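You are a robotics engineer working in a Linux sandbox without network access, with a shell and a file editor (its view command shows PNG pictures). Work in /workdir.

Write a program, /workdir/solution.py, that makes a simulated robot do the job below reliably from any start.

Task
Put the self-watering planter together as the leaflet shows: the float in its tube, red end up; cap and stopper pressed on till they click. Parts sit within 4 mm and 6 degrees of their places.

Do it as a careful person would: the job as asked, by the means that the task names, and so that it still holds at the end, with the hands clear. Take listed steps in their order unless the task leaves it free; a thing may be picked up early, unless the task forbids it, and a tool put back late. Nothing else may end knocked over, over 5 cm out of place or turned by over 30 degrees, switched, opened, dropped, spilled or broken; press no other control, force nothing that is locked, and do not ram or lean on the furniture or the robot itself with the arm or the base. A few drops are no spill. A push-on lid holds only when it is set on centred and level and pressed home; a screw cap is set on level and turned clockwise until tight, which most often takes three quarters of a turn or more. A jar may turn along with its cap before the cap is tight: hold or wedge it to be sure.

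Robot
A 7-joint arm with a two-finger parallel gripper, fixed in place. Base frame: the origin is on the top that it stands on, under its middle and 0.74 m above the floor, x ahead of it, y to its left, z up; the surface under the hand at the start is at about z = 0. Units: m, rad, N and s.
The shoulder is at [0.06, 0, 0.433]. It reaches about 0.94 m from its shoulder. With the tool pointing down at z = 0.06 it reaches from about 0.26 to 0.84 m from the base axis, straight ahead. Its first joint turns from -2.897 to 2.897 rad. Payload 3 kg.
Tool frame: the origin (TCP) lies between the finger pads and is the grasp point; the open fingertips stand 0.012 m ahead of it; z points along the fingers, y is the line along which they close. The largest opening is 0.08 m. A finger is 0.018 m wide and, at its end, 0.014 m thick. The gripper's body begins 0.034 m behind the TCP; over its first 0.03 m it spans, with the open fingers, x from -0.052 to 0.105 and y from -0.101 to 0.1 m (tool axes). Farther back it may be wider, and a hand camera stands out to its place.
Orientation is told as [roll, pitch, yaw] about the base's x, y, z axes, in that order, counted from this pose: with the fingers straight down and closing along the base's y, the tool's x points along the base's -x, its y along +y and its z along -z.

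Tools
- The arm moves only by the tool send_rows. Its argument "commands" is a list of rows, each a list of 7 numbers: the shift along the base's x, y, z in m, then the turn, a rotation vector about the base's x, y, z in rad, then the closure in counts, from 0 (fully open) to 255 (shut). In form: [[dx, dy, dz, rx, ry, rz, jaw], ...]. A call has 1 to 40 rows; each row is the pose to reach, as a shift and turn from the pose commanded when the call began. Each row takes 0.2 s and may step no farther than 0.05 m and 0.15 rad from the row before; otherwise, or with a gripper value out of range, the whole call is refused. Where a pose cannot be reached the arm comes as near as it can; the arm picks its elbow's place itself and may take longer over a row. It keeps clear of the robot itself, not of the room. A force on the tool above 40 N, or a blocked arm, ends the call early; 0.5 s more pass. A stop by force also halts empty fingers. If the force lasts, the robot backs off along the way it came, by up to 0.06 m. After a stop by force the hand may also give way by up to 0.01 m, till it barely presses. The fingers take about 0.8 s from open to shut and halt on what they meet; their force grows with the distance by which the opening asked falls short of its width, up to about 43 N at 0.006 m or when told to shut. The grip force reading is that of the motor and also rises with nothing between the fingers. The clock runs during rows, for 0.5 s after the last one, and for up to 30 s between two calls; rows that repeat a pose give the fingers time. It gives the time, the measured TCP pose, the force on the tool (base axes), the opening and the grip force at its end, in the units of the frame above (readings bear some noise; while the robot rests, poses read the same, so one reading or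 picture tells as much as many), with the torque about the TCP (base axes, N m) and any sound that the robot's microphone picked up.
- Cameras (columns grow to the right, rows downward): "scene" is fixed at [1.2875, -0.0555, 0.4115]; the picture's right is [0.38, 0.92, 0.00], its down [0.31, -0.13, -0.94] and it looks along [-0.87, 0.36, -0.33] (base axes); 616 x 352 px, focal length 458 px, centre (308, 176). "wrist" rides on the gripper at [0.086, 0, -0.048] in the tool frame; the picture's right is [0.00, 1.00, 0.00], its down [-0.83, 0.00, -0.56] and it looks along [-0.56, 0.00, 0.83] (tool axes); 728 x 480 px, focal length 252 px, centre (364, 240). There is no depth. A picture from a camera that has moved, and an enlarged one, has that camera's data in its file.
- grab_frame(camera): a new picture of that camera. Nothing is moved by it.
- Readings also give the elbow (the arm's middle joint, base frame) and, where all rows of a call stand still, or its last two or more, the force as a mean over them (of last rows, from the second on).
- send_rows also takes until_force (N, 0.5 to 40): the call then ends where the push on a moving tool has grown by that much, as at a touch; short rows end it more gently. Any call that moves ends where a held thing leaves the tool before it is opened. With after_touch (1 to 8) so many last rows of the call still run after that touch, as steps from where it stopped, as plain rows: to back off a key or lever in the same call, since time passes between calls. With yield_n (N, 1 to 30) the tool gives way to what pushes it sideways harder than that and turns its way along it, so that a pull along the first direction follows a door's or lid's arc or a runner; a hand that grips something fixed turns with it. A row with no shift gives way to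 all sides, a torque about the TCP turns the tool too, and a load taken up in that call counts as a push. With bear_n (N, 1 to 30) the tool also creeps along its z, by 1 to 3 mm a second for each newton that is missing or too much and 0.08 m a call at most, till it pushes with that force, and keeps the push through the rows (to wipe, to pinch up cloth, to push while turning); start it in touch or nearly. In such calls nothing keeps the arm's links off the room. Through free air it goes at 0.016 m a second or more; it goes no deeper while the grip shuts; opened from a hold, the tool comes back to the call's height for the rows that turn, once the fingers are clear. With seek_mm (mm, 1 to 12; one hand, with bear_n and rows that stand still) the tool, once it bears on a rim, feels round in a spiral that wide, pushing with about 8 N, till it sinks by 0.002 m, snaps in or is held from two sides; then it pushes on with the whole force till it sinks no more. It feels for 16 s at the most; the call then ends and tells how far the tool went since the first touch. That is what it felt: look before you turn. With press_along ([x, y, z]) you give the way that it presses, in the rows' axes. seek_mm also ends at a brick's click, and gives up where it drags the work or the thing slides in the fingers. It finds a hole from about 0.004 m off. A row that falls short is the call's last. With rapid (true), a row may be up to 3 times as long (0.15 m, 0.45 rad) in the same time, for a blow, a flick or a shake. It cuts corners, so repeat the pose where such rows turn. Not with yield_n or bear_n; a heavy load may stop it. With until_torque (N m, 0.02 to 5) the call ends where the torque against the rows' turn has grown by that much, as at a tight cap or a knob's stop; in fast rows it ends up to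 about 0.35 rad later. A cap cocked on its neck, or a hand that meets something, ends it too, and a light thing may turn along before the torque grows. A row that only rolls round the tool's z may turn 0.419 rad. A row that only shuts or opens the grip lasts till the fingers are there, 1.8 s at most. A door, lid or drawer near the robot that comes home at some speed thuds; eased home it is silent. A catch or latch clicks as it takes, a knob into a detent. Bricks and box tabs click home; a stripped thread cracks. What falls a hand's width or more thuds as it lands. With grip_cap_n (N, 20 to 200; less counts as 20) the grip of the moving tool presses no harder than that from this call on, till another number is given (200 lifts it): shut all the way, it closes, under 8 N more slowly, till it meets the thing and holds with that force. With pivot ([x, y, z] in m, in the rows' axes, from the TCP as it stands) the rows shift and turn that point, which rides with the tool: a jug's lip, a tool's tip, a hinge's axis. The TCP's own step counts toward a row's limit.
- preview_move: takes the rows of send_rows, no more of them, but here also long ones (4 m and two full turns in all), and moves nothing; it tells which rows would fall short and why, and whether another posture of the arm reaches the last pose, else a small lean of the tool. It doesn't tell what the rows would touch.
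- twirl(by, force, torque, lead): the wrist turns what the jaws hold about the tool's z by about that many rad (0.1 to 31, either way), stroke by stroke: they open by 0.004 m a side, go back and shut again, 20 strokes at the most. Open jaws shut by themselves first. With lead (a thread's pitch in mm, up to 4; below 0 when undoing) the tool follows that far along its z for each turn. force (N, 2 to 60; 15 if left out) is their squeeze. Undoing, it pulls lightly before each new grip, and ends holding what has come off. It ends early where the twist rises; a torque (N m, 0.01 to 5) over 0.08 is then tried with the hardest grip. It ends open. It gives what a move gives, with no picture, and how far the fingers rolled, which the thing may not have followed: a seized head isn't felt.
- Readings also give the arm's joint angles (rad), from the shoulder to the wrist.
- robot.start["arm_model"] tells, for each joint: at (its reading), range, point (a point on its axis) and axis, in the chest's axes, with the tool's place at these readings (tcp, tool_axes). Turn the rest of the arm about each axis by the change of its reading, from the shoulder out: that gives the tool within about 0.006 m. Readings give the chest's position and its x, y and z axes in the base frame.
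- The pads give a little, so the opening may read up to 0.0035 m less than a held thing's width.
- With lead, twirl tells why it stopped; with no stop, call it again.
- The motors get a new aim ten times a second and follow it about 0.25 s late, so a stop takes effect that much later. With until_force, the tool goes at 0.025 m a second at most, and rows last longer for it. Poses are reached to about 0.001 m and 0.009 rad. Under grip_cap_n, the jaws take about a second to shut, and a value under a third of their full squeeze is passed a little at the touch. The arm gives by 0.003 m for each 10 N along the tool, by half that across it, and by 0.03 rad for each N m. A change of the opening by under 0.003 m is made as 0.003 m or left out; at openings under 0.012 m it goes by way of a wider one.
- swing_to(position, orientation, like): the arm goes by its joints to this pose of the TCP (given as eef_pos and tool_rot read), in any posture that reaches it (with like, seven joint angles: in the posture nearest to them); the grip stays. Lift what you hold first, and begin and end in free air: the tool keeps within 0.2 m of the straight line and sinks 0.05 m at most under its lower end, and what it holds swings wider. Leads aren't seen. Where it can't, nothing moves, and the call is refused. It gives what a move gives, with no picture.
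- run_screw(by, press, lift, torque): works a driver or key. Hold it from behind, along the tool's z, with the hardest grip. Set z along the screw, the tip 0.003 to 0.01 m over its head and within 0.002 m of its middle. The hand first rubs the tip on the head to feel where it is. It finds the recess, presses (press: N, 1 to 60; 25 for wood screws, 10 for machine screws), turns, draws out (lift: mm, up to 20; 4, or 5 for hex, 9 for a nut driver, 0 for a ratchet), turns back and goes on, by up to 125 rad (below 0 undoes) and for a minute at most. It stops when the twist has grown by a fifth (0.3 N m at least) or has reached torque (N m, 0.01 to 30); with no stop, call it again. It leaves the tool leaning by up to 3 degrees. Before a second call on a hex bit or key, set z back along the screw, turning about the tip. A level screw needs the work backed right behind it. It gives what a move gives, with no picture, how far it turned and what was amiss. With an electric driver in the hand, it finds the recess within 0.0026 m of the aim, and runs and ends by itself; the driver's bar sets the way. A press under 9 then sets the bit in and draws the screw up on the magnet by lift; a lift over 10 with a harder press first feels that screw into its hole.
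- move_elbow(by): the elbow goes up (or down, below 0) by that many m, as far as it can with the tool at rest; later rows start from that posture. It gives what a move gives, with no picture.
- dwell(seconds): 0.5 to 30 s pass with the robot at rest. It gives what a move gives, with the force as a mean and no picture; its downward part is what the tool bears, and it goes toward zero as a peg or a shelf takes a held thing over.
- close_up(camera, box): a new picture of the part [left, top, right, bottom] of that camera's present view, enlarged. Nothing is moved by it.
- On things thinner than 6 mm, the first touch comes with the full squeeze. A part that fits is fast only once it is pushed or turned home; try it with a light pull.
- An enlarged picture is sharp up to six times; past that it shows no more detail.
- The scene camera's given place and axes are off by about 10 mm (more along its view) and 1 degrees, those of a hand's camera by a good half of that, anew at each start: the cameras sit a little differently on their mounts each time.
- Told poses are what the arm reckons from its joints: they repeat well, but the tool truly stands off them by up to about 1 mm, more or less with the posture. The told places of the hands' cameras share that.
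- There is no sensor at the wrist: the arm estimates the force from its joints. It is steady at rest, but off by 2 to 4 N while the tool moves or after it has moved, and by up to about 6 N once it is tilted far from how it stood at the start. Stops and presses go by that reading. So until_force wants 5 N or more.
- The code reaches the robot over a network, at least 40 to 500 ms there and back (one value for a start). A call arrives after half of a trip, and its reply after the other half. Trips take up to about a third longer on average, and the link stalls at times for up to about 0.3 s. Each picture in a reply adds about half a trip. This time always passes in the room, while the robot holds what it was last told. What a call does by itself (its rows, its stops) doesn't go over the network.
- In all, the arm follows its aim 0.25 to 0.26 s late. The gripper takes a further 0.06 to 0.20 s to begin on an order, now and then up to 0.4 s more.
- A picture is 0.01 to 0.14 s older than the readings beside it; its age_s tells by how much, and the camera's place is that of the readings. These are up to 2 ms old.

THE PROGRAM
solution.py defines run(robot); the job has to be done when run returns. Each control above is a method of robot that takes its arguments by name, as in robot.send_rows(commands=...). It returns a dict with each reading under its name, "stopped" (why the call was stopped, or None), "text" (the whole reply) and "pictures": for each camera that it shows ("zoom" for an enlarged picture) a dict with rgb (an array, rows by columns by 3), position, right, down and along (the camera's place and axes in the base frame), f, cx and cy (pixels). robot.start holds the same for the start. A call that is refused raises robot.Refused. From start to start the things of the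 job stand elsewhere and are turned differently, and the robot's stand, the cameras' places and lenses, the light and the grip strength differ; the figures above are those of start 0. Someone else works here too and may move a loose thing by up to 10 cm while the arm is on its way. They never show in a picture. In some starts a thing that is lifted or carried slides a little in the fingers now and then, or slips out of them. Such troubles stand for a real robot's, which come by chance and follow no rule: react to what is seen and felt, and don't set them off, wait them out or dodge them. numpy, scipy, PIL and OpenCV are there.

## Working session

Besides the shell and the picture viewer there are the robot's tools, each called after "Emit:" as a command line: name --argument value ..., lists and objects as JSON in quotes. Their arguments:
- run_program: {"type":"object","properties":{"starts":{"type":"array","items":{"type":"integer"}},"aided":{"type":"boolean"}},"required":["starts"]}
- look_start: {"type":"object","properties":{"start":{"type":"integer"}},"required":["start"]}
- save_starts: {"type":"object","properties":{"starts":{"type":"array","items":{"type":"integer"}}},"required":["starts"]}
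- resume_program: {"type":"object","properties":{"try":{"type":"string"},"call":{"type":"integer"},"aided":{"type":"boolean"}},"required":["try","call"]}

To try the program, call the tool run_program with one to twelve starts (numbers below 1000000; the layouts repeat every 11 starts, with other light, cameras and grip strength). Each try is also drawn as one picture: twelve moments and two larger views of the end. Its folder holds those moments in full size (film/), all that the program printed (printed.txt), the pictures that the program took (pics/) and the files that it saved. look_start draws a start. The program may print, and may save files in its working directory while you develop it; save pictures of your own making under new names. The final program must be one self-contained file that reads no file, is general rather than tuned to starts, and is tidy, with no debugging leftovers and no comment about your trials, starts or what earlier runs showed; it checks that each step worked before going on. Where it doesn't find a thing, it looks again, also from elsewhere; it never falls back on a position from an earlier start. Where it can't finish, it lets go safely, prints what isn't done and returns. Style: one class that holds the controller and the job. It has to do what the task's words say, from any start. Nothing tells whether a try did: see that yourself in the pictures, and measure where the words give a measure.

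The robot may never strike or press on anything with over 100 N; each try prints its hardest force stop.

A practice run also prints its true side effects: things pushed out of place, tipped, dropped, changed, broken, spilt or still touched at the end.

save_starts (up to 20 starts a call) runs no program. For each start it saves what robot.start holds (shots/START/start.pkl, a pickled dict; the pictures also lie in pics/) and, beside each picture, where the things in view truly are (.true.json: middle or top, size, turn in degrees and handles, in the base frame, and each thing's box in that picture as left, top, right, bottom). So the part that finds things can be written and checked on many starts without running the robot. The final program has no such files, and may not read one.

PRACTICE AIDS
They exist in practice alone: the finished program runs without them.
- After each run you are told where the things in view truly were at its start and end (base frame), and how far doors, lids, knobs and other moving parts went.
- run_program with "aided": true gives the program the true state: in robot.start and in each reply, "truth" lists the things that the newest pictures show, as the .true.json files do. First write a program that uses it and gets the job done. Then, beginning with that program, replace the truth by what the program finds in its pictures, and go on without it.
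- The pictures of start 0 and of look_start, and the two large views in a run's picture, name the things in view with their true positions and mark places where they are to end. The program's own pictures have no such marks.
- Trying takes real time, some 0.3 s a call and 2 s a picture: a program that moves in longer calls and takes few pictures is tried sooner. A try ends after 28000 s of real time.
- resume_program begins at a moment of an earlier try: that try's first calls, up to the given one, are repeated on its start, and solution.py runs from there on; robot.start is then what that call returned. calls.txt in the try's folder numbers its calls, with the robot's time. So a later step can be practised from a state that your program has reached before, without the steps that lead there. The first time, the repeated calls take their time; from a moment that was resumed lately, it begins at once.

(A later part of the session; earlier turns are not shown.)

```bash
cd /workdir; cat src/b_parts.py
```

```text
# ---------------------------------------------------------------- the parts
# A part's own frame has its origin under the middle of its foot.

BASKET_HOLES = (0.056, -0.056)
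GAUGE_HOLE = 0.108
RACK = box((-0.113, -0.01), (-0.065, -0.025), (0.009, 0.035))
TUBE_SOCKET, FLOAT_SOCKET = np.array([[-0.09, -0.045, 0.009], [-0.03, -0.045, 0.009]])


def shape(name, solids, holes=(), symmetry=0.0, sunk=False):
    """How a part looks: convex solids with their colours, and the rims of holes through the first of them.

    symmetry is the turn about z after which it looks the same (0: round); walls hide the near edges of a sunk one.
    """
    (first, colour), height = solids[0], max(solid[:, 2].max() for solid, _ in solids)
    return SimpleNamespace(name=name, solids=solids, holes=holes, symmetry=symmetry, sunk=sunk, colour=colour,
                           core=(first.min(0) + first.max(0)) / 2, size=np.ptp(first, axis=0), middle=height / 2 * UP)


def part(looks, skin, seated=None, sure=0.7, stances=(), low_level=None):
    """A part: how it looks, loose and seated, points on its skin, and the support that makes a find of it sure.

    stances are the hand's (cost, lean, level of the fingertips over the foot) in taking it.
    At low_level it can be taken as well when it lies.
    """
    low, high = skin.min(0), skin.max(0)
    shares = [(1, 1, 1)] if looks.symmetry else [(1, 0.38, 1), (0.75, 0.75, 1), (0.38, 1, 1)]
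    bounds = np.array([[low + high, (high - low) * share] for share in shares]) / 2
    return SimpleNamespace(**vars(looks), skin=skin, bounds=bounds, seated=seated or looks, sure=sure,
                           stances=stances, low_level=low_level)


def gentle(level):
    leans = (0.0, -0.12, 0.12, -0.22, 0.22, -0.32, 0.32, -0.42, 0.42, 0.55, -0.5, 0.68)
    return [(0.15 * rank, lean, level) for rank, lean in enumerate(leans)]


def make_parts():
    walls = box_skin(box((-0.135, 0.135), (-0.05, 0.05), (0.02, 0.07)), 0.004)
    walls = np.vstack([walls[(abs(walls[:, :2]) > [0.134, 0.049]).any(1)], walls * [0.963, 0.9, 1]])
    walls = walls[(abs(walls[:, :2]) > [0.129, 0.044]).any(1) & (walls[:, 2] > 0.03)]
    trough = part(shape('trough', [(np.vstack([rounded_rectangle(0.264, 0.097, 0.011, 0.001),
                                               rounded_rectangle(0.2698, 0.098, 0.011, 0.0685),
                                               rounded_rectangle(0.267, 0.095, 0.01, 0.07)]), 'teal')],
                        symmetry=np.pi), walls, sure=0.6)

    board_top = box_skin(box((-0.135, 0.135), (-0.08, 0.08), (0.009, 0.009)), 0.008)
    board = part(shape('board', [(np.vstack([rounded_rectangle(0.27, 0.16, 0.001, z) for z in (0, 0.009)]), 'wood')],
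                       symmetry=np.pi),
                 np.vstack([board_top, box_skin(RACK)]), sure=0.5)

    plate = [(np.vstack([rounded_rectangle(0.2553, 0.0853, 0.007, z) for z in (0, 0.005)]), 'clay'),
             (lathe((0.0152, 0.005), (0.0152, 0.024)), 'clay')]
    bores = list(zip((*BASKET_HOLES, GAUGE_HOLE), (0.025, 0.025, 0.0123)))
    holes = [(ring(radius, 0, x), ring(radius, 0.005, x)) for x, radius in bores]
    top = box_skin(box((-0.128, 0.128), (-0.043, 0.043), (0.005, 0.005)))
    for x, radius in bores:
        top = top[norm(top[:, :2] - [x, 0]) > radius]
    deck = part(shape('deck', plate, holes, 2 * np.pi),
                np.vstack([top, round_skin((0.0152, 0.005), (0.0152, 0.024), (0.011, 0.024))]),
                shape('deck', plate, holes, 2 * np.pi, sunk=True), sure=0.72, stances=gentle(0.0075))

    head = (lathe((0.0143, 0.009), (0.0153, 0.01), (0.0153, 0.0228), (0.0141, 0.024)), 'blue')
    stopper = part(shape('stopper', [head, (lathe((0.0096, 0), (0.0096, 0.009)), 'blue')]),
                   round_skin((0.0096, 0), (0.0153, 0.009), (0.0153, 0.024), (0, 0.024)), shape('stopper', [head]),
                   sure=0.7, stances=gentle(0.0105))

    collar = lathe((0.0155, 0.0535), (0.0155, 0.0585))
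    tube = part(shape('tube', [(lathe((0.009, 0), (0.01125, 0.0025), (0.01125, 0.104)), 'glass'), (collar, 'grey')]),
                np.vstack([round_skin((0.01125, 0), (0.01125, 0.104)), ring(0.0155, 0.056)]),
                shape('tube', [(collar, 'smoke'), (lathe((0.01125, 0.0585), (0.01125, 0.104)), 'clear')]),
                sure=0.66, stances=gentle(0.079), low_level=0.012)

    knob = (lathe((0.005, 0.0685), (0.006, 0.0695), (0.006, 0.086), (0.0045, 0.088)), 'red')
    float_ = part(shape('float', [knob, (lathe((0.002, 0.036), (0.002, 0.0685)), 'red'),
                                  (lathe((0.007, 0), (0.007, 0.035)), 'clear')]),
                  round_skin((0.007, 0), (0.007, 0.036), (0.002, 0.038), (0.002, 0.066), (0.006, 0.0685),
                             (0.006, 0.088), (0, 0.088)),
                  shape('float', [(knob[0], 'pink')]), sure=0.5, stances=gentle(0.072),
                  low_level=0.006)

    cap = part(shape('cap', [(lathe((0.015, 0), (0.015, 0.013), (0.014, 0.014)), 'green')]),
               round_skin((0.015, 0), (0.015, 0.014), (0, 0.014)), sure=0.7, stances=gentle(0.003))

    rim = (lathe((0.029, 0.035), (0.029, 0.046)), 'black')
    basket = part(shape('basket', [rim, (lathe((0.0188, 0), (0.0223, 0.035)), 'black')]),
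                  round_skin((0.0188, 0), (0.0223, 0.035), (0.029, 0.035), (0.029, 0.046), (0.021, 0.046)),
                  shape('basket', [rim]), sure=0.72, stances=gentle(0.038), low_level=0.01)

    leaves = [(np.reshape(rim_mm, (-1, 3)) / 1000, 'green') for rim_mm in (
        (-0.5, 0, 79, 5.5, 1, 81.5, 11.5, 5.5, 87, 11.5, 11.5, 91, 7.5, 20, 93.5,
         0, 33, 94.5, -5, 23, 94, -10.5, 12.5, 93, -11, 5.5, 87.5, -6.5, 1.5, 83),
        (0, -1.5, 79, -7, -2.5, 81.5, -11, -8, 85.5, -10.5, -14.5, 89, -5.5, -23.5, 90,
         0, -33.5, 91, 5.5, -24, 90, 10, -16.5, 89, 12, -9, 85.5, 9, -3.5, 80.5))]
    leaf = np.vstack([ring(share, 0, count=20) * [0.013, 0.018, 0] + [0, 0.018, 0] for share in (1, 0.5)])
    leaf[:, 2] = np.interp(leaf[:, 1], (0, 0.006, 0.0125, 0.036), (0.077, 0.0855, 0.09, 0.093))
    crown = ((0.0186, 0.042), (0.0182, 0.051), (0.0165, 0.053))
    plug = round_skin((0.0144, 0), *crown, (0.002, 0.053), (0.002, 0.078))
    under_leaves = ((0, 0.8, 0.041), (0.15, 0.87, 0.041), (0.3, 0.73, 0.041), (1, 0.66, 0.043), (9, 0.0, 0.0485))
    seedling = part(shape('seedling', [(lathe((0.0134, 0), (0.0144, 0.001), *crown), 'soil')] + leaves, symmetry=np.pi),
                    np.vstack([plug, leaf, leaf * [1, -1, 1]]),
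                    shape('seedling', [(lathe(*crown), 'soil')] + leaves, symmetry=np.pi),
                    sure=0.55, stances=under_leaves, low_level=0.015)
    return trough, board, deck, stopper, tube, float_, cap, basket, seedling


TROUGH, BOARD, DECK, STOPPER, TUBE, FLOAT, CAP, BASKET, SEEDLING = make_parts()
CAP_MOUTH = shape('mouth', [(ring(0.0113, 0), 'grey')])
PAD_CORNER = np.array([0.009, 0.049, 0.01])
OPEN_PADS = shape('pads', [((PAD_CORNER - [[0, 0, 0], [0, 0.007, 0], [0, 0.007, 0.015], [0, 0, 0.015]]) * [1, side, 1],
                            'rubber') for side in (-1, 1)])


def turned_like(place, model):
    """An oblong part's place, turned end for end if it then lies more like the model."""
    return place @ upright(0, 0, 0, np.pi * (place[:3, 0] @ model[:3, 0] < 0))


def motion(kind, before, after):
    """The least motion that takes a part from one place to another, as far as its looks tell."""
    flips = (0, np.pi) if kind.symmetry == np.pi else (0,)
    return max((after @ upright(0, 0, 0, flip) @ np.linalg.inv(before) for flip in flips), key=np.trace)


def grounded(kind, axes):
    """A part on the ground, turned so, with its middle over the origin."""
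    return frame(np.r_[-(axes @ kind.skin.mean(0))[:2], -(kind.skin @ axes[2]).min()], axes)


def laid(kind, angle):
    return grounded(kind, turn([0, angle, 0]))


def on_side(kind, side=1):
    return min((laid(kind, side * angle) for angle in np.arange(1.2, 1.9, 0.02)),
               key=lambda place: apply(place, kind.skin.mean(0))[2])


def standing(looks):
    """The ways in which a part may stand, as far as its first solid tells them apart."""
    oblong = looks.size[0] > 1.2 * looks.size[1]
    return [upright(0, 0, 0, yaw) for yaw in (np.arange(24) * np.pi / 24 if oblong else [0])]


def fallen(kind):
    """The other ways in which a part may come to lie, by their kind: on its side and upside down."""
    if kind is DECK:
        return []
    side = on_side(kind)
    sides = [[upright(0, 0, 0, yaw) @ side for yaw in half + np.arange(12) * np.pi / 12] for half in (0, np.pi)]
    return sides + [[laid(kind, np.pi)]] * (kind in (STOPPER, BASKET))


def girth(kind, level):
    """How wide a part is for pads whose tips are at that level over its foot."""
    return 2 * norm(kind.skin[abs(kind.skin[:, 2] - level - 0.009) < 0.009, :2]).max()


def canonical(kind, place):
    """The same place of a round part, turned about its own axis so that its x points up as far as it can."""
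    return place if kind.symmetry else place @ upright(0, 0, 0, np.arctan2(place[2, 1], place[2, 0]))


def grips_across(kind, place):
    """(cost, tool frame, the part's frame, width) of the ways to take a part by its sides."""
    spins, stances = [(0, spin) for spin in np.arange(48) * np.pi / 24], kind.stances
    erect = not (kind.symmetry or 0.3 < tilt(place) < 2.8)
    if tilt(place) > 0.3:
        levels = enumerate(filter(None, (kind.stances[0][2], kind.low_level)))
        stances = [(0.6 * abs(lean) + rank, lean, level)
                   for rank, level in levels for lean in np.arange(-3.1, 3.15, 0.1)]
        if tilt(place) < 2.8:
            spins = [(5 * abs(roll), np.arctan2(place[2, 1], place[2, 0]) + side + roll)
                     for side in (0, np.pi) for roll in (0, 0.3, -0.3)]
    for (cost, lean, level), (extra, spin) in itertools.product(stances, spins):
        height = level + max(0.012 * np.cos(lean) + 0.009 * abs(np.sin(lean)), 0.006)
        spun = place @ upright(0, 0, 0, spin)
        tool = spun @ tool_frame(np.array([0.003 * (kind is SEEDLING) * np.sin(lean), 0, height, 0, lean, 0]))
        yield cost + extra, tool, spun if erect else canonical(kind, place), girth(kind, level)


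def grips_along(kind, place):
    """The same for taking a short part that lies on its side by its ends."""
    radius, length = kind.skin.max(0)[[0, 2]]
    spun = canonical(kind, place)
    for side, lean in itertools.product((1, -1), np.arange(-0.3, 0.8, 0.15)) if length < 0.05 else ():
        above = frame((radius / 2, 0, length / 2), np.array([[0, 0, 1], [-side, 0, 0], [0, -side, 0]]))
        yield 3 + abs(lean), spun @ above @ tool_frame(np.array([0, 0, 0, 0, lean, 0])), spun, length


def grips(kind, place, ground):
    """The ways to have a part between the pads. A lying one may be met askew: the closing pads then square it."""
    lying = 1.1 < tilt(place) < 2.0
    for cost, tool, held, width in [*grips_across(kind, place), *(grips_along(kind, place) if lying else ())]:
        rise = max(0, ground + 0.002 - apply(tool, corners(finger_boxes(width + 0.009)[:2]))[:, 2].min())
        if tool[2, 2] > -0.6 or rise > abs(tool[2, :3]) @ [0.009, 0, 0.012] - 0.003:
            continue
        tool[:3, 3] += rise * (UP - tool[2, 1] * tool[:3, 1]) / (1 - tool[2, 1] ** 2)
        for skew in (0, 0.2, -0.2, 0.4, -0.4) if lying and (abs(tool[2, 1]) < 0.1 or cost >= 3) else (0,):
            pose = pose_of(frame(tool[:3, 3], turn(skew * UP) @ tool[:3, :3]))
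            yield SimpleNamespace(cost=cost + 15 * skew ** 2, pose=pose, grasp=np.linalg.inv(tool) @ held, width=width,
                                  span=width / np.cos(skew) + 0.021 * abs(np.tan(skew)))


def shoving(kind, place, way, ground, angles):
    """The pose in which the shut hand, turned by these angles, stands just behind a thing to push it that way."""
    skin, tips = apply(place, kind.skin), apply(tool_frame(np.r_[0, 0, 0, angles]), corners(finger_boxes(0)[:4]))
    middle, height = skin.mean(0), ground + 0.0025 - tips[:, 2].min()
    lane = (skin - middle)[abs((skin - middle) @ np.cross(UP, way)) < 0.025]
    tips = tips[tips[:, 2] + height < max(skin[:, 2].max(), ground + 0.015)]
    foot = tips[tips[:, 2] + height < ground + 0.012].mean(0)
    back = ((tips - foot) @ way).max() - (lane @ way).min() + 0.006
    return np.r_[(middle - foot - back * way)[:2], height, angles]


def rolling(kind, place, way, back, angles):
    """The same for fingertips that stand just over the thing, that far behind its ridge, to roll it along."""
    body = apply(place, kind.solids[0][0])
    tips = apply(tool_frame(np.r_[0, 0, 0, angles]), corners(finger_boxes(0)[:2]))
    foot = tips[tips[:, 2] < tips[:, 2].min() + 0.002].mean(0)
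    return np.r_[(body.mean(0) - foot - back * way)[:2], body[:, 2].max() + 0.003 - tips[:, 2].min(), angles]


FINGERTIPS = np.vstack([np.linspace(*edge, 40) for block in finger_boxes(0.08)[:2]
                        for edge in itertools.combinations(corners(block[None]), 2) if np.equal(*edge).sum() == 2])


def hooked(x, y, *angles):
    """The pose in which the open hand, turned by these angles, dips one fingertip into a hole of the lying deck."""
    points = apply(tool_frame(np.r_[0, 0, 0, angles]), FINGERTIPS)
    low = points[:, 2].min()
    dipped = points[points[:, 2] < low + 0.004, :2]
    return np.r_[[x, y] - (dipped.min(0) + dipped.max(0)) / 2, 0.0012 - low, angles]


def climbs(pose, way):
    """Whether the dipped fingertip leads that way with an edge so shallow that it would climb out of the hole."""
    points = apply(tool_frame(pose), FINGERTIPS)
    upper, lower = ((points[points[:, 2] < level] @ way).max() for level in (0.005, 0.003))
    return upper - lower > 0.002


def towed(place, hole, to):
    """Where the lying deck trails to when its hole at that x is dragged a short way, to a point."""
    shift = np.r_[to - apply(place, [hole, 0, 0])[:2], 0]
    swing = hole * (place[:3, 1] @ shift) / (0.07 ** 2 + hole ** 2)
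    return frame(shift) @ place @ upright(hole, 0, 0, swing) @ frame((-hole, 0, 0))
```

```bash
cd /workdir; sed -n 1,66p src/d_job.py; echo ...; sed -n 492,545p src/d_job.py; echo ...; sed -n 763,1193p src/d_job.py
```

```text
# ---------------------------------------------------------------- the job

POSE_SCALE = np.array([1, 1, 1, 0.15, 0.15, 0.15])
LEAST_RELEASE_COST = 1.0
WIDE_BERTH, NARROW_BERTH = 0.015, 0.004  # how far the hand keeps from things that are not of the job
FEELING_SPOTS = np.vstack([np.zeros(3), ring(0.0017, 0, count=6), ring(0.0033, 0, count=12)])


def among(pose, poses):
    """How many of the poses are much like this one."""
    return sum(norm((pose - other) * POSE_SCALE) < 0.04 for other in poses)


def thing(number, kind):
    """place is where it was last known to be, origin where it was last taken from; carrier is what it is built into."""
    return SimpleNamespace(number=number, part=kind, place=None, origin=None, carrier=None, missing=True, takes=0)


def seat(kind, carrier, offset, depth=0.0, drop=(0, 0), clicks=False, rest=np.eye(4)):
    """Where a part goes in its carrier's frame, how deep it goes in, and from how far above it may be let go.

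    Without a carrier it is a place on the table, where the part is to lie as rest tells.
    """
    return SimpleNamespace(part=kind, carrier=carrier, offset=frame(offset), depth=depth, drop=drop, clicks=clicks,
                           rest=rest)


def seat_place(target, spin=0.0):
    place = target.offset @ upright(0, 0, 0, spin) @ target.rest
    return target.carrier.place @ place if target.carrier else place


def askew(place, target):
    """How far a part at a place is turned in its seat."""
    symmetry = target.carrier and target.part.symmetry
    return wrap(heading(place) - heading(seat_place(target)), symmetry) if symmetry else 0.0


class PlanterAssembler:
    def __init__(self, robot):
        self.robot = robot
        self.reading = robot.start
        self.pose = self.measured_pose(None)
        self.jaw = 0.0
        self.clicked = False
        picture = robot.start['pictures']['wrist']
        self.gains = colour_cast(picture['rgb'])
        self.mount = np.eye(4)
        self.camera = np.linalg.inv(tool_frame(self.pose)) @ make_view(picture, 1, self.mount).told
        self.things = [thing(*entry) for entry in enumerate((TROUGH, DECK, STOPPER, CAP, FLOAT, BOARD, TUBE,
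                                                             BASKET, BASKET, SEEDLING, SEEDLING))]
        self.trough, self.deck, self.stopper, self.cap, self.float, self.board, self.tube = self.things[:7]
        self.clutter = np.zeros((0, 3))
        self.berth = WIDE_BERTH
        self.row = np.eye(4)
        self.bumps = []
        self.fumbles = []
        self.lowest = 0.0
        self.held = None
        self.grasp = None
        self.width = None

    # ------------------------------------------------------------ moving

...
    def free_seats(self, item):
        """Places on the bare table before the row to put a thing down: more upright if it can be, else as it lay."""
        around = cKDTree(self.obstacles([item])[:, :2])
        middle = local(self.row, self.trough.place[:3, 3])[0]
        points = [apply(self.row, [middle + along, -0.19, 0]) for along in np.arange(-0.3, 0.5, 0.025)]
        points = sorted((point for point in points if around.query(point[:2])[0] > 0.085),
                        key=lambda point: abs(norm((point - SHOULDER)[:2]) - 0.47))
        points = points[:1] + [point for point in points if norm(point - points[0]) > 0.07][:1]
        rests = [np.eye(4)]
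        if tilt(item.place) > 2.3:
            rests = [on_side(item.part, side) for side in (1, -1)]
            rests += [laid(item.part, angle) for angle in (1.75, -1.75, 1.9, -1.9)]
        if tilt(item.place) > 0.3:
            rests.append(grounded(item.part, canonical(item.part, item.place)[:3, :3]))
        return [seat(item.part, None, point, 0.01, (0, 0.009), rest=rest) for rest in rests for point in points]

    # ------------------------------------------------------------ looking

    def look(self, around=None):
        """A picture of the wrist camera, enlarged to the given points if there are any."""
        tool = tool_frame(self.pose)
        if around is None:
            picture = self.robot.grab_frame(camera='wrist')['pictures']['wrist']
        else:
            whole = self.robot.start['pictures']['wrist']
            size = np.array(whole['rgb'].shape[1::-1])
            lens = SimpleNamespace(eye=tool @ self.camera @ self.mount, f=whole['f'], centre=size / 2)
            pixels = project(lens, around)
            low, high = np.clip(pixels.min(0) - 25, 0, size - 120), np.clip(pixels.max(0) + 25, 120, size)
            picture = self.robot.close_up(camera='wrist', box=[int(edge) for edge in (*low, *high)])['pictures']['zoom']
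        view = make_view(picture, self.gains, self.mount)
        view.tool = tool
        covers = [(tool, finger_boxes(self.reading['finger_gap'])), (np.eye(4), [MOUNTING_PLATE, POLE])]
        return screened(view, covers + [(self.board.place, [RACK])] * (not self.board.missing))

    def hover_over(self, point, range_, yaw=None, lean=0.4):
        """Brings the camera to look at a point from about that far; that lean of the hand looks straight down."""
        self.unwind()
        sight = self.camera[:3, :3] @ np.array([0, -0.2, 0.98])
        obstacles, options = self.obstacles(), []
        bodies = self.bodies(0.08, self.held and (self.held.part, self.grasp))
        for angles in itertools.product(np.arange(24) * np.pi / 12, (0.4, 0.2, 0.0, -0.2, -0.4, 0.6)):
            tool = tool_frame(np.array([0, 0, 0, *angles, 0]))
            tool[:3, 3] = point[:3] - apply(tool, self.camera[:3, 3] + range_ * sight)
            tool[2, 3] = max(tool[2, 3], self.lowest)
            pose = pose_of(tool)
            if self.strain(pose) < 0.8 and clearance(pose, bodies, obstacles, 0.04) > 0.03:
                turning = 0.25 * abs(pose[3] - self.pose[3]) if yaw is None else abs(wrap(pose[3] - yaw))
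                options.append((2 * abs(pose[4] - lean) + self.strain(pose) + turning, pose))
        routes = (self.route_to(pose) for _, pose in sorted(options, key=lambda option: option[0])[:12])
        route = next(filter(None, routes), None)
        return route is not None and self.follow(route)

    def candidates(self, view, item, rests, near, radius):
...
    def side_views(self, item, point):
        """Two near pictures of a point, from different sides."""
        around = point + CUBE * (0.035 + item.part.bounds[0, 1].max()) * [1, 1, 0.3]
        yaws = sorted(azimuth(point) + np.array([-0.2, 1.8]), key=lambda yaw: abs(yaw - self.pose[3]))
        return [self.look_for(item, around) for yaw in yaws if self.hover_over(point, 0.22, yaw, 0.0)]

    def find_planter(self):
        """Measures the trough from above, by its deck once that is in; it looks farther where it was moved."""
        base = self.deck if self.deck.carrier else self.trough
        looks = base.part.seated
        for range_, yaw in ((0.25, None), (0.34, heading(base.place)), (0.3, heading(base.place) + np.pi)):
            lean = max(self.pose[4], 0) if self.held else 0.4
            if not self.hover_over(np.r_[base.place[:2, 3], 0.07], range_, yaw, lean):
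                continue
            view = self.uncovered(self.look())
            place = align([view], looks, base.place, (0.005, 0.005, 0, 0, 0, 0.03))
            found = [(support(view, looks, place), place)]
            if found[0][0] < 0.7:
                level = base.place[2, 3]
                found += [(quality, settled(view, looks, place, level)) for quality, place in
                          detect(view, looks, standing(looks), base.place[:3, 3], 0.14, lambda point: level)]
            quality, place = max(found, key=lambda entry: entry[0])
            if quality > 0.5:
                place = turned_like(place, base.place)
                if (base is self.trough and not self.held
                        and self.hover_over(place[:3, 3] + 0.07 * UP, 0.25, self.pose[3] + np.pi)):
                    place = align([view, self.look()], looks, place, (0.005, 0.005, 0, 0, 0, 0.03))
                if not self.held or norm(place[:3, 3] - base.place[:3, 3]) > 0.008:
                    self.shift_assembly(self.trough, place @ np.linalg.inv(base.place) @ self.trough.place)
                return True
        return False

    def uncovered(self, view):
        """The view, knowing what the load and the things built into the deck hide of it."""
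        covers = [(item.place, item.part.bounds) for item in self.things if item.carrier and item is not self.deck]
        return screened(view, covers + ([(self.load_place(), self.held.part.bounds)] if self.held else []))

    def shift_assembly(self, base, place):
        """Puts a thing at a new place, along with all that is built into it."""
        change = place @ np.linalg.inv(base.place)
        for item in self.things:
            if item.carrier is base:
                self.shift_assembly(item, change @ item.place)
        base.place = place

    def sight_planter(self, view):
        """False where a view tells that the planter was moved; once the deck is in, its place is refined as well."""
        view, trough = self.uncovered(view), self.trough.place
        if not self.deck.carrier:
            share, fit = outline(view, TROUGH, trough).share, align([view], TROUGH, trough, (0.002, 0.002, 0, 0, 0, 0))
            return share < 0.15 or contrast(view, TROUGH, trough)[0] > 0.12 or support(view, TROUGH, fit) > 0.5 * share
        place = align([view], DECK.seated, self.deck.place, (0.004, 0.004, 0, 0, 0, 0.02))
        line = outline(view, DECK.seated, place)
        seen = len(line.points) > 20 and support(view, DECK.seated, place) > 0.35 * min(1, line.share / 0.6)
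        if seen and self.pose[4] > -0.55:
            self.shift_assembly(self.deck, place)
        return seen or support(view, TROUGH, align([view], TROUGH, trough, (0.002, 0.002, 0, 0, 0, 0.01))) > 0.4

    def sight_load(self, view):
        """Measures how the held thing lies: it may slide and swing between the pads, and turn about its own axis.

        Seen end on, the float's head hides how it swings.
        """
        kind, tool, place = self.held.part, tool_frame(self.pose), self.load_place()
        forward = np.cross(tool[:3, 1], place[:3, 2])
        pivot = frame(tool[:3, 3], np.stack([forward, np.cross(place[:3, 2], forward), place[:3, 2]], 1))
        swings = (0,) if kind is FLOAT and abs(unit((tool - view.eye)[:3, 3]) @ place[:3, 2]) > 0.94 else (0, -0.2, 0.2)
        give = (0.001, 0.0004, 0.002, 0, 0.03 * any(swings), 0.03 * bool(kind.symmetry))
        starts = [(0, place, 0.003), (0.08, place, 0.012)] + [
            (0.1, nudged(place, pivot, np.array([0, 0, -slide, 0, swing, 0])), 0.006)
            for slide, swing in itertools.product((0, 0.008, 0.016), swings)]
        best = -1
        for doubt, start, reach in starts:
            if best < 0.85 - doubt:
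                fit = align([view], kind, start, give, reach, pivot)
                quality = support(view, kind, fit) - doubt
                if quality > best:
                    best, self.grasp = quality, np.linalg.inv(tool) @ fit

    # ------------------------------------------------------------ handling

    def pick(self, item, plans):
        """Takes a thing, or drags it, by the first hold that plans gives for it; returns that hold, or None."""
        doubted = None
        for _ in range(7):
            if item.missing and not self.find(item):
                return None
            self.unwind()
            hold, planned = next(filter(None, plans(item)), None), item.place
            if hold is None:
                if self.unwind(0.4):
                    continue
                return None
            self.grip(hold.opening)
            if not self.follow(hold.route):
                continue
            found_twice = doubted is not None and norm(doubted[:3, 3] - planned[:3, 3]) < 0.005
            if not self.refresh(self.look(), item) and not found_twice:
                item.missing, doubted = True, planned
                continue
            change = motion(item.part, planned, item.place)
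            if hold.target is None:
                change = frame(apply(item.place, hold.spot) - apply(planned, hold.spot))
            hover, pose, *lift = (pose_of(change @ tool_frame(step), step[3])
                                  for step in (hold.hover, hold.pose, *hold.lift))
            room = self.approaches(pose, self.bodies(hold.opening), self.obstacles(near=pose))[0]
            if norm((pose - hold.pose) * POSE_SCALE) > 0.012 or room < 0.0005 or not self.follow([hover]):
                continue
            if self.descend(pose):
                if hold.target is None:
                    self.drag(item, lift, hold)
                    return hold
                if (found_twice or self.between_fingers(item)) and self.close_on(item, hold, pose):
                    self.move(lift, 0.012)
                    return hold
            item.missing, doubted = True, planned
            self.fumbles.append(pose)
            self.let_go(hold.opening, hold.way)
        return None

    def drag(self, item, path, hold):
        """Takes a lying thing along with the fingertips, which are in or behind it, for as long as it gives way."""
        poses, index = np.array([self.pose, *path]), 0
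        while index < len(path):
            self.move(path[index:], 0.005, until_force=10)
            before, index = index, np.argmin(norm((poses - self.pose) * POSE_SCALE))
            if index < before + 2:
                break
        shift = (self.pose - [hold.pose, *hold.lift][index])[:3] * [1, 1, 0]
        item.place, item.missing = frame(shift) @ hold.trail[index], True
        self.fumbles.append(hold.pose)
        self.let_go(hold.opening, hold.way)

    def descend(self, pose):
        self.creep(pose, 0.004, 7)
        return norm((self.pose - pose) * POSE_SCALE) < 0.004

    def between_fingers(self, item):
        """False where the camera, if anything of the place is in its sight, doesn't show a thing there."""
        view = self.look()
        place = align([view], item.part, item.place, (0.002, 0.002, 0, 0, 0, 0.02 * bool(item.part.symmetry)), 0.003)
        return outline(view, item.part, item.place).share < 0.1 or norm(place[:3, 3] - item.place[:3, 3]) < 0.004 and (
            contrast(view, item.part, place)[0] > 0.08 or support(view, item.part, place) > 0.3)

    def close_on(self, item, hold, pose):
        """Shuts the fingers on a thing, near the pose of a hold; False where they didn't get it.

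        They are not told to shut all the way on a seedling: should its plug slip, they would jam under the leaves.
        """
        self.grip(hold.width - 0.014 if item.part is SEEDLING else 0)
        if abs(self.reading['finger_gap'] + 0.0015 - hold.width) > 0.005:
            return False
        self.held, self.width, item.takes = item, hold.width, item.takes + 1
        self.grasp = frame(local(tool_frame(self.pose), pose[:3]) * [1, 0, 1]) @ hold.grasp
        item.place = item.origin = tool_frame(pose) @ hold.grasp
        return True

    def nudge(self, handle, change, moved):
        """Grips a seated thing from above and changes the hand's pose a little; False where there is no room for it.

        moved are the things that go along, first the one that carries the others.
        """
        obstacles, options = self.obstacles(moved, handle.place[:3, 3]), []
        for hold in self.holds(handle):
            poses = spread([hold.pose, hold.pose + change], 0.02, 0.1)
            room = min(clearance(pose, self.bodies(hold.opening if pose is poses[-1] else hold.width), obstacles, 0.012)
                       for pose in poses)
            if abs(hold.pose[4:]).max() < 0.3 and room > 0.001 and self.strain(poses[-1]) < 1:
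                options.append((hold.cost + 0.012 / room, hold, poses[-1]))
        for _, hold, end in sorted(options, key=lambda option: option[0])[:8]:
            route = self.route_to(hold.hover, [hold.pose, end])
            if route:
                self.grip(hold.opening)
                if self.follow(route) and self.descend(hold.pose) and self.close_on(handle, hold, hold.pose):
                    self.creep(end, 0.005, 15)
                    *shift, _, angle = (self.pose - hold.pose)[:4]
                    self.shift_assembly(moved[0], frame((*shift, 0)) @ moved[0].place @ upright(0, 0, 0, angle))
                self.let_go(hold.opening, hold.way)
                return True
        return False

    def draw_planter_from(self, item):
        """Draws the planter by its neck a little way from a thing that lies close by; False where that is no help."""
        planter = [self.trough] + [other for other in self.things if other.carrier]
        skin, others = balls(apply(item.place, item.part.skin), 0.0), self.obstacles(planter)

        def gap(shift, obstacles=skin):
            return distance(frame(shift) @ self.trough.place, TROUGH.bounds, obstacles, 0.1)

        if self.trough.origin is None:
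            self.trough.origin = self.trough.place
        shifts = [shift for shift in ring(0.044, 0, count=12) + (self.trough.origin - self.trough.place)[:3, 3]
                  if gap(shift, others) > min(gap(0 * UP, others), 0.01) and gap(shift) > gap(0 * UP) + 0.02]
        if not self.deck.carrier or gap(0 * UP) > 0.03 or not shifts:
            return False
        handle = self.stopper if self.stopper.carrier else self.deck
        return self.nudge(handle, np.r_[max(shifts, key=gap), 0, 0, 0], planter) and self.find_planter()

    def insert(self, target):
        """Lowers the held thing into its seat and lets go of it there; False where it is still in the hand or lost."""
        item, carrier, sought, rounds = self.held, target.carrier, False, [7, len(FEELING_SPOTS)]
        for _ in range(6):
            release = self.bring_over(target)
            if not self.held or not rounds:
                return False
            if release is None:
                continue
            around = [apply(self.load_place(), corners(item.part.bounds))]
            around += [apply(self.trough.place, corners(TROUGH.bounds))] if carrier else []
            view = self.look(np.vstack(around))
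            self.sight_load(view)
            if carrier and not self.sight_planter(view) and not sought:
                sought = True
                self.find_planter()
                continue
            places = [seat_place(target, release.spin + flip) for flip in (0, item.part.symmetry)]
            place = max(places, key=lambda option: np.trace(option @ np.linalg.inv(self.load_place())))
            home = pose_of(place @ np.linalg.inv(self.grasp), self.pose[3])
            if norm((home - release.pose)[3:]) > 0.15:
                continue
            if self.lower(target, home, release.drop, FEELING_SPOTS[:rounds.pop(0) if carrier else 1]):
                item.place = frame((self.pose - home)[:3] * [1, 1, 0]) @ place
                self.let_go(release.opening, release.way)
                return True
            if self.held:
                self.move([np.r_[self.pose[:2], max(self.pose[2], release.hover[2]), self.pose[3:]]], 0.01)
        return False

    def bring_over(self, target):
        """Carries the held thing to just over its seat; returns the release that it is ready for."""
        releases = self.releases(self.held, self.grasp, self.width, target, self.pose[3])[:8] if self.held else []
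        for release in releases:
            route = (self.route_to(release.hover, [release.pose], self.low_way(release.hover))
                     or self.route_to(release.hover, [release.pose]))
            if route:
                return release if self.follow(route) else None
        return None

    def lower(self, target, home, drop, spots):
        """Feels for the seat at spots round the aim; True once the load is home, or as near as it is to be let go."""
        self.clicked = False
        for spot in spots:
            aim = shifted(home, spot)
            above = shifted(aim, (target.depth + 0.004) * UP)
            level = max(self.pose[2], above[2])
            way = [np.r_[self.pose[:2], level, self.pose[3:]], np.r_[above[:2], level, above[3:]], above]
            if not self.move(way, 0.01, until_force=15):
                return False
            self.creep(shifted(aim, (drop or -0.003) * UP), 0.0025, 6)
            short = self.pose[2] - home[2] - drop
            if not self.held or short < (0.003 if target.carrier and not target.clicks else 0.005):
                if self.held and target.clicks:
                    self.press(home[2])
                return bool(self.held)
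        return False

    def press(self, level):
        """Pushes down ever harder, from about that level, till something clicks; then takes the force off."""
        load = self.held
        for force in (12, 20, 30):
            if self.held is load and not self.clicked:
                aim = np.r_[self.pose[:2], level - 0.002 - 0.0004 * force, self.pose[3:]]
                self.move([aim], 0.001, until_force=force)
                if self.reading['wrist_force'][2] > 5:
                    self.send([shifted(self.pose, 0.0003 * self.reading['wrist_force'][2] * UP)])

    def press_home(self, item):
        """Presses on a part that hasn't clicked in the grip with the shut fingertips; False where it stays too high."""
        top = apply(item.place, item.part.bounds[0].sum(0) * UP) + finger_boxes(0)[0, :, 2].sum() * UP
        for spin in np.arange(8) * np.pi / 4:
            pose = pose_of(tool_frame(np.r_[top, self.pose[3] + spin, 0, 0]))
            route = not self.clicked and self.route_to(shifted(pose, 0.03 * UP), [pose])
            if route and self.follow(route):
                self.grip(0)
                self.creep(shifted(pose, -0.003 * UP), 0.0025, 6)
                self.press(self.pose[2])
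                proud = self.pose[2] - pose[2]
                self.move([route[-1]], 0.012)
                if proud > 0.005 and not self.clicked:
                    item.place = frame(proud * UP) @ item.place
                    return False
                break
        if not self.clicked:
            print(f'Not sure: the {item.part.name} sits in its place, but was not heard to click.')
        return True

    def let_go(self, opening, way):
        self.held = None
        self.grip(opening)
        self.move([shifted(self.pose, way * back) for back in (0.02, 0.065)], 0.012)

    def put_aside(self):
        """Frees the hand: on the bare table if it can, else by lowering its load till it touches."""
        item = self.held
        for target in self.free_seats(item) if item else ():
            if self.held and self.insert(target):
                item.missing = True
        if self.held:
            self.creep(np.r_[self.pose[:2], 0.02, self.pose[3:]], 0.005, 6)
        if self.held:
            item.place, item.missing = self.load_place(), True
            self.let_go(self.width + 0.018, UP)

    def inspect(self, item, target):
        """Whether a thing is in its seat, as seen from where the hand is, or else from above.

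        A view from the side doesn't tell how a seedling is turned.
        """
        looks, place = item.part.seated, seat_place(target)
        for attempt in range(int(item.part is SEEDLING and self.pose[4] < -0.3), 3):
            if attempt and not self.hover_over(apply(place, item.part.bounds[0].sum(0) * UP), 0.17,
                                               self.pose[3] + np.pi / 2 * (attempt - 1), 0.4 / attempt):
                continue
            view = self.look()
            spins = np.arange(12) * np.pi / 12 if item.part is SEEDLING else [0]
            start = max((item.place @ upright(0, 0, 0, spin) for spin in spins),
                        key=lambda spun: contrast(view, looks, spun)[0])
            fit = align([view], looks, start, (0.002, 0.002, 0.0005, 0, 0, 0.1 * bool(looks.symmetry)), 0.003)
            if support(view, looks, fit) > 0.35 and norm(fit[:3, 3] - place[:3, 3]) < 0.005:
                item.place = right_way([view], looks, fit) if looks.symmetry else item.place
                return item is not self.deck or abs(askew(item.place, target)) < 1
        if self.find(item) and norm(item.place[:3, 3] - place[:3, 3]) > 0.005:
            return False
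        if item.missing:
            print(f'Not sure: the {item.part.name} was felt to go into its place, but could not be seen there.')
        item.place, item.missing = place, False
        return True

    def make_room(self, item):
        """Moves what keeps the hand from a thing, or else pushes the thing into the open; False if it can't."""
        if item.missing:
            return False
        if self.draw_planter_from(item):
            return True
        for other in self.hindrances(item):
            if self.pick(other, lambda it: self.plans(it, None)):
                self.put_aside()
                self.find(other)
                return True
        stuck = item.place[:3, 3]
        return bool(self.pick(item, lambda it: [self.plan_shove(it)] if norm(it.place[:3, 3] - stuck) < 0.02 else []))

    def build_in(self, target):
        """One step of the leaflet: returns the thing that sits in the seat after it, or None."""
        loose = [other for other in self.things if other.part is target.part and not other.carrier]
        item, failed, misses, self.berth = None, [], 0, WIDE_BERTH
        for _ in range(24):
            item = item or min(loose, key=lambda it: (failed.count(it), it.missing or norm(it.place[:2, 3])))
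            hold = self.pick(item, lambda it: self.plans(it, target))
            if hold is None:
                failed.append(item)
                if failed.count(item) == 1:
                    if not item.missing and self.hover_over(item.place[:3, 3], 0.3):
                        item.missing = not self.refresh(self.look(), item)
                elif not self.make_room(item) and all(failed.count(other) > 1 for other in loose):
                    if self.berth == NARROW_BERTH or item.missing:
                        break
                    self.berth = NARROW_BERTH
                item = None
                continue
            if self.held and self.insert(hold.target):
                item.missing = hold.target is not target
                if not item.missing and self.inspect(item, target) and self.finish(item, target):
                    item.carrier = target.carrier
                    return item
            misses += bool(self.held)
            self.put_aside()
            if misses == 4:
                break
            if hold.target is target:
                self.find_planter()
        return None

    def finish(self, item, target):
        """Gives a seated part its click, or a seedling its exact place and turn; False where it isn't seated.

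        The play of deck, basket and plug adds up, so a seedling is centred by the trough.
        """
        for _ in range(3 * (item.part is SEEDLING)):
            change = np.r_[(self.trough.place @ target.offset - item.place)[:2, 3], 0, -askew(item.place, target), 0, 0]
            if abs(change[3]) < 0.07 and norm(change[:2]) < 0.003 or not self.nudge(item, change, [item]):
                break
            if not self.inspect(item, target):
                return False
        return not target.clicks or self.press_home(item)

    def assemble(self):
        """Takes the steps of the leaflet in their order, as far as they work; returns those done and those left."""
        steps = [seat(DECK, self.trough, (0, 0, 0.058), 0.012),
                 seat(STOPPER, self.deck, (0, 0, 0.015), 0.009, clicks=True),
                 seat(TUBE, self.deck, (GAUGE_HOLE, 0, -0.0485), 0.0535),
                 seat(FLOAT, self.tube, (0, 0, 0.004), 0.1, (0.027, 0.045)),
                 seat(CAP, self.tube, (0, 0, 0.094), 0.01, clicks=True),
                 *(seat(BASKET, self.deck, (x, 0, -0.03), 0.035, (0, 0.003)) for x in BASKET_HOLES),
                 *(seat(SEEDLING, self.deck, (x, 0, -0.026), 0.042, (0, 0.0045)) for x in BASKET_HOLES)]
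        done = []
        while steps:
            item = self.build_in(steps[0])
            if item is None:
                break
            done.append((item, steps.pop(0)))
        return done, steps

    def check_over(self, done):
        """A last look at the seedlings, which a touch may have shifted; tells what isn't as the leaflet shows."""
        for item, target in done:
            if item.part is SEEDLING:
                if self.hover_over(item.place[:3, 3] + 0.07 * UP, 0.22):
                    view = self.uncovered(self.look())
                    self.trough.place = align([view], TROUGH, self.trough.place, (0.003, 0.003, 0, 0, 0, 0.02))
                if not (self.inspect(item, target) and self.finish(item, target)):
                    print('Not done: a seedling is no longer in its basket.')
                elif abs(askew(item.place, target)) > 0.1:
                    print('Not done: a seedling is in its basket, but is turned askew.')

    def run(self):
        self.survey()
        if self.trough.missing or not self.find_planter():
            print('Not done: the trough was not found, so nothing is assembled.')
            return
        if not self.board.missing and local(self.trough.place, self.board.place[:3, 3])[0] < 0:
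            self.trough.place = self.trough.place @ upright(0, 0, 0, np.pi)
        done, left = self.assemble()
        self.check_over(done)
        for step in left[:1]:
            print(f'Not done: the {step.part.name} is not in its place, nor is what follows it in the leaflet.')
        self.hover_over(self.trough.place[:3, 3], 0.36)


def run(robot):
    PlanterAssembler(robot).run()
```

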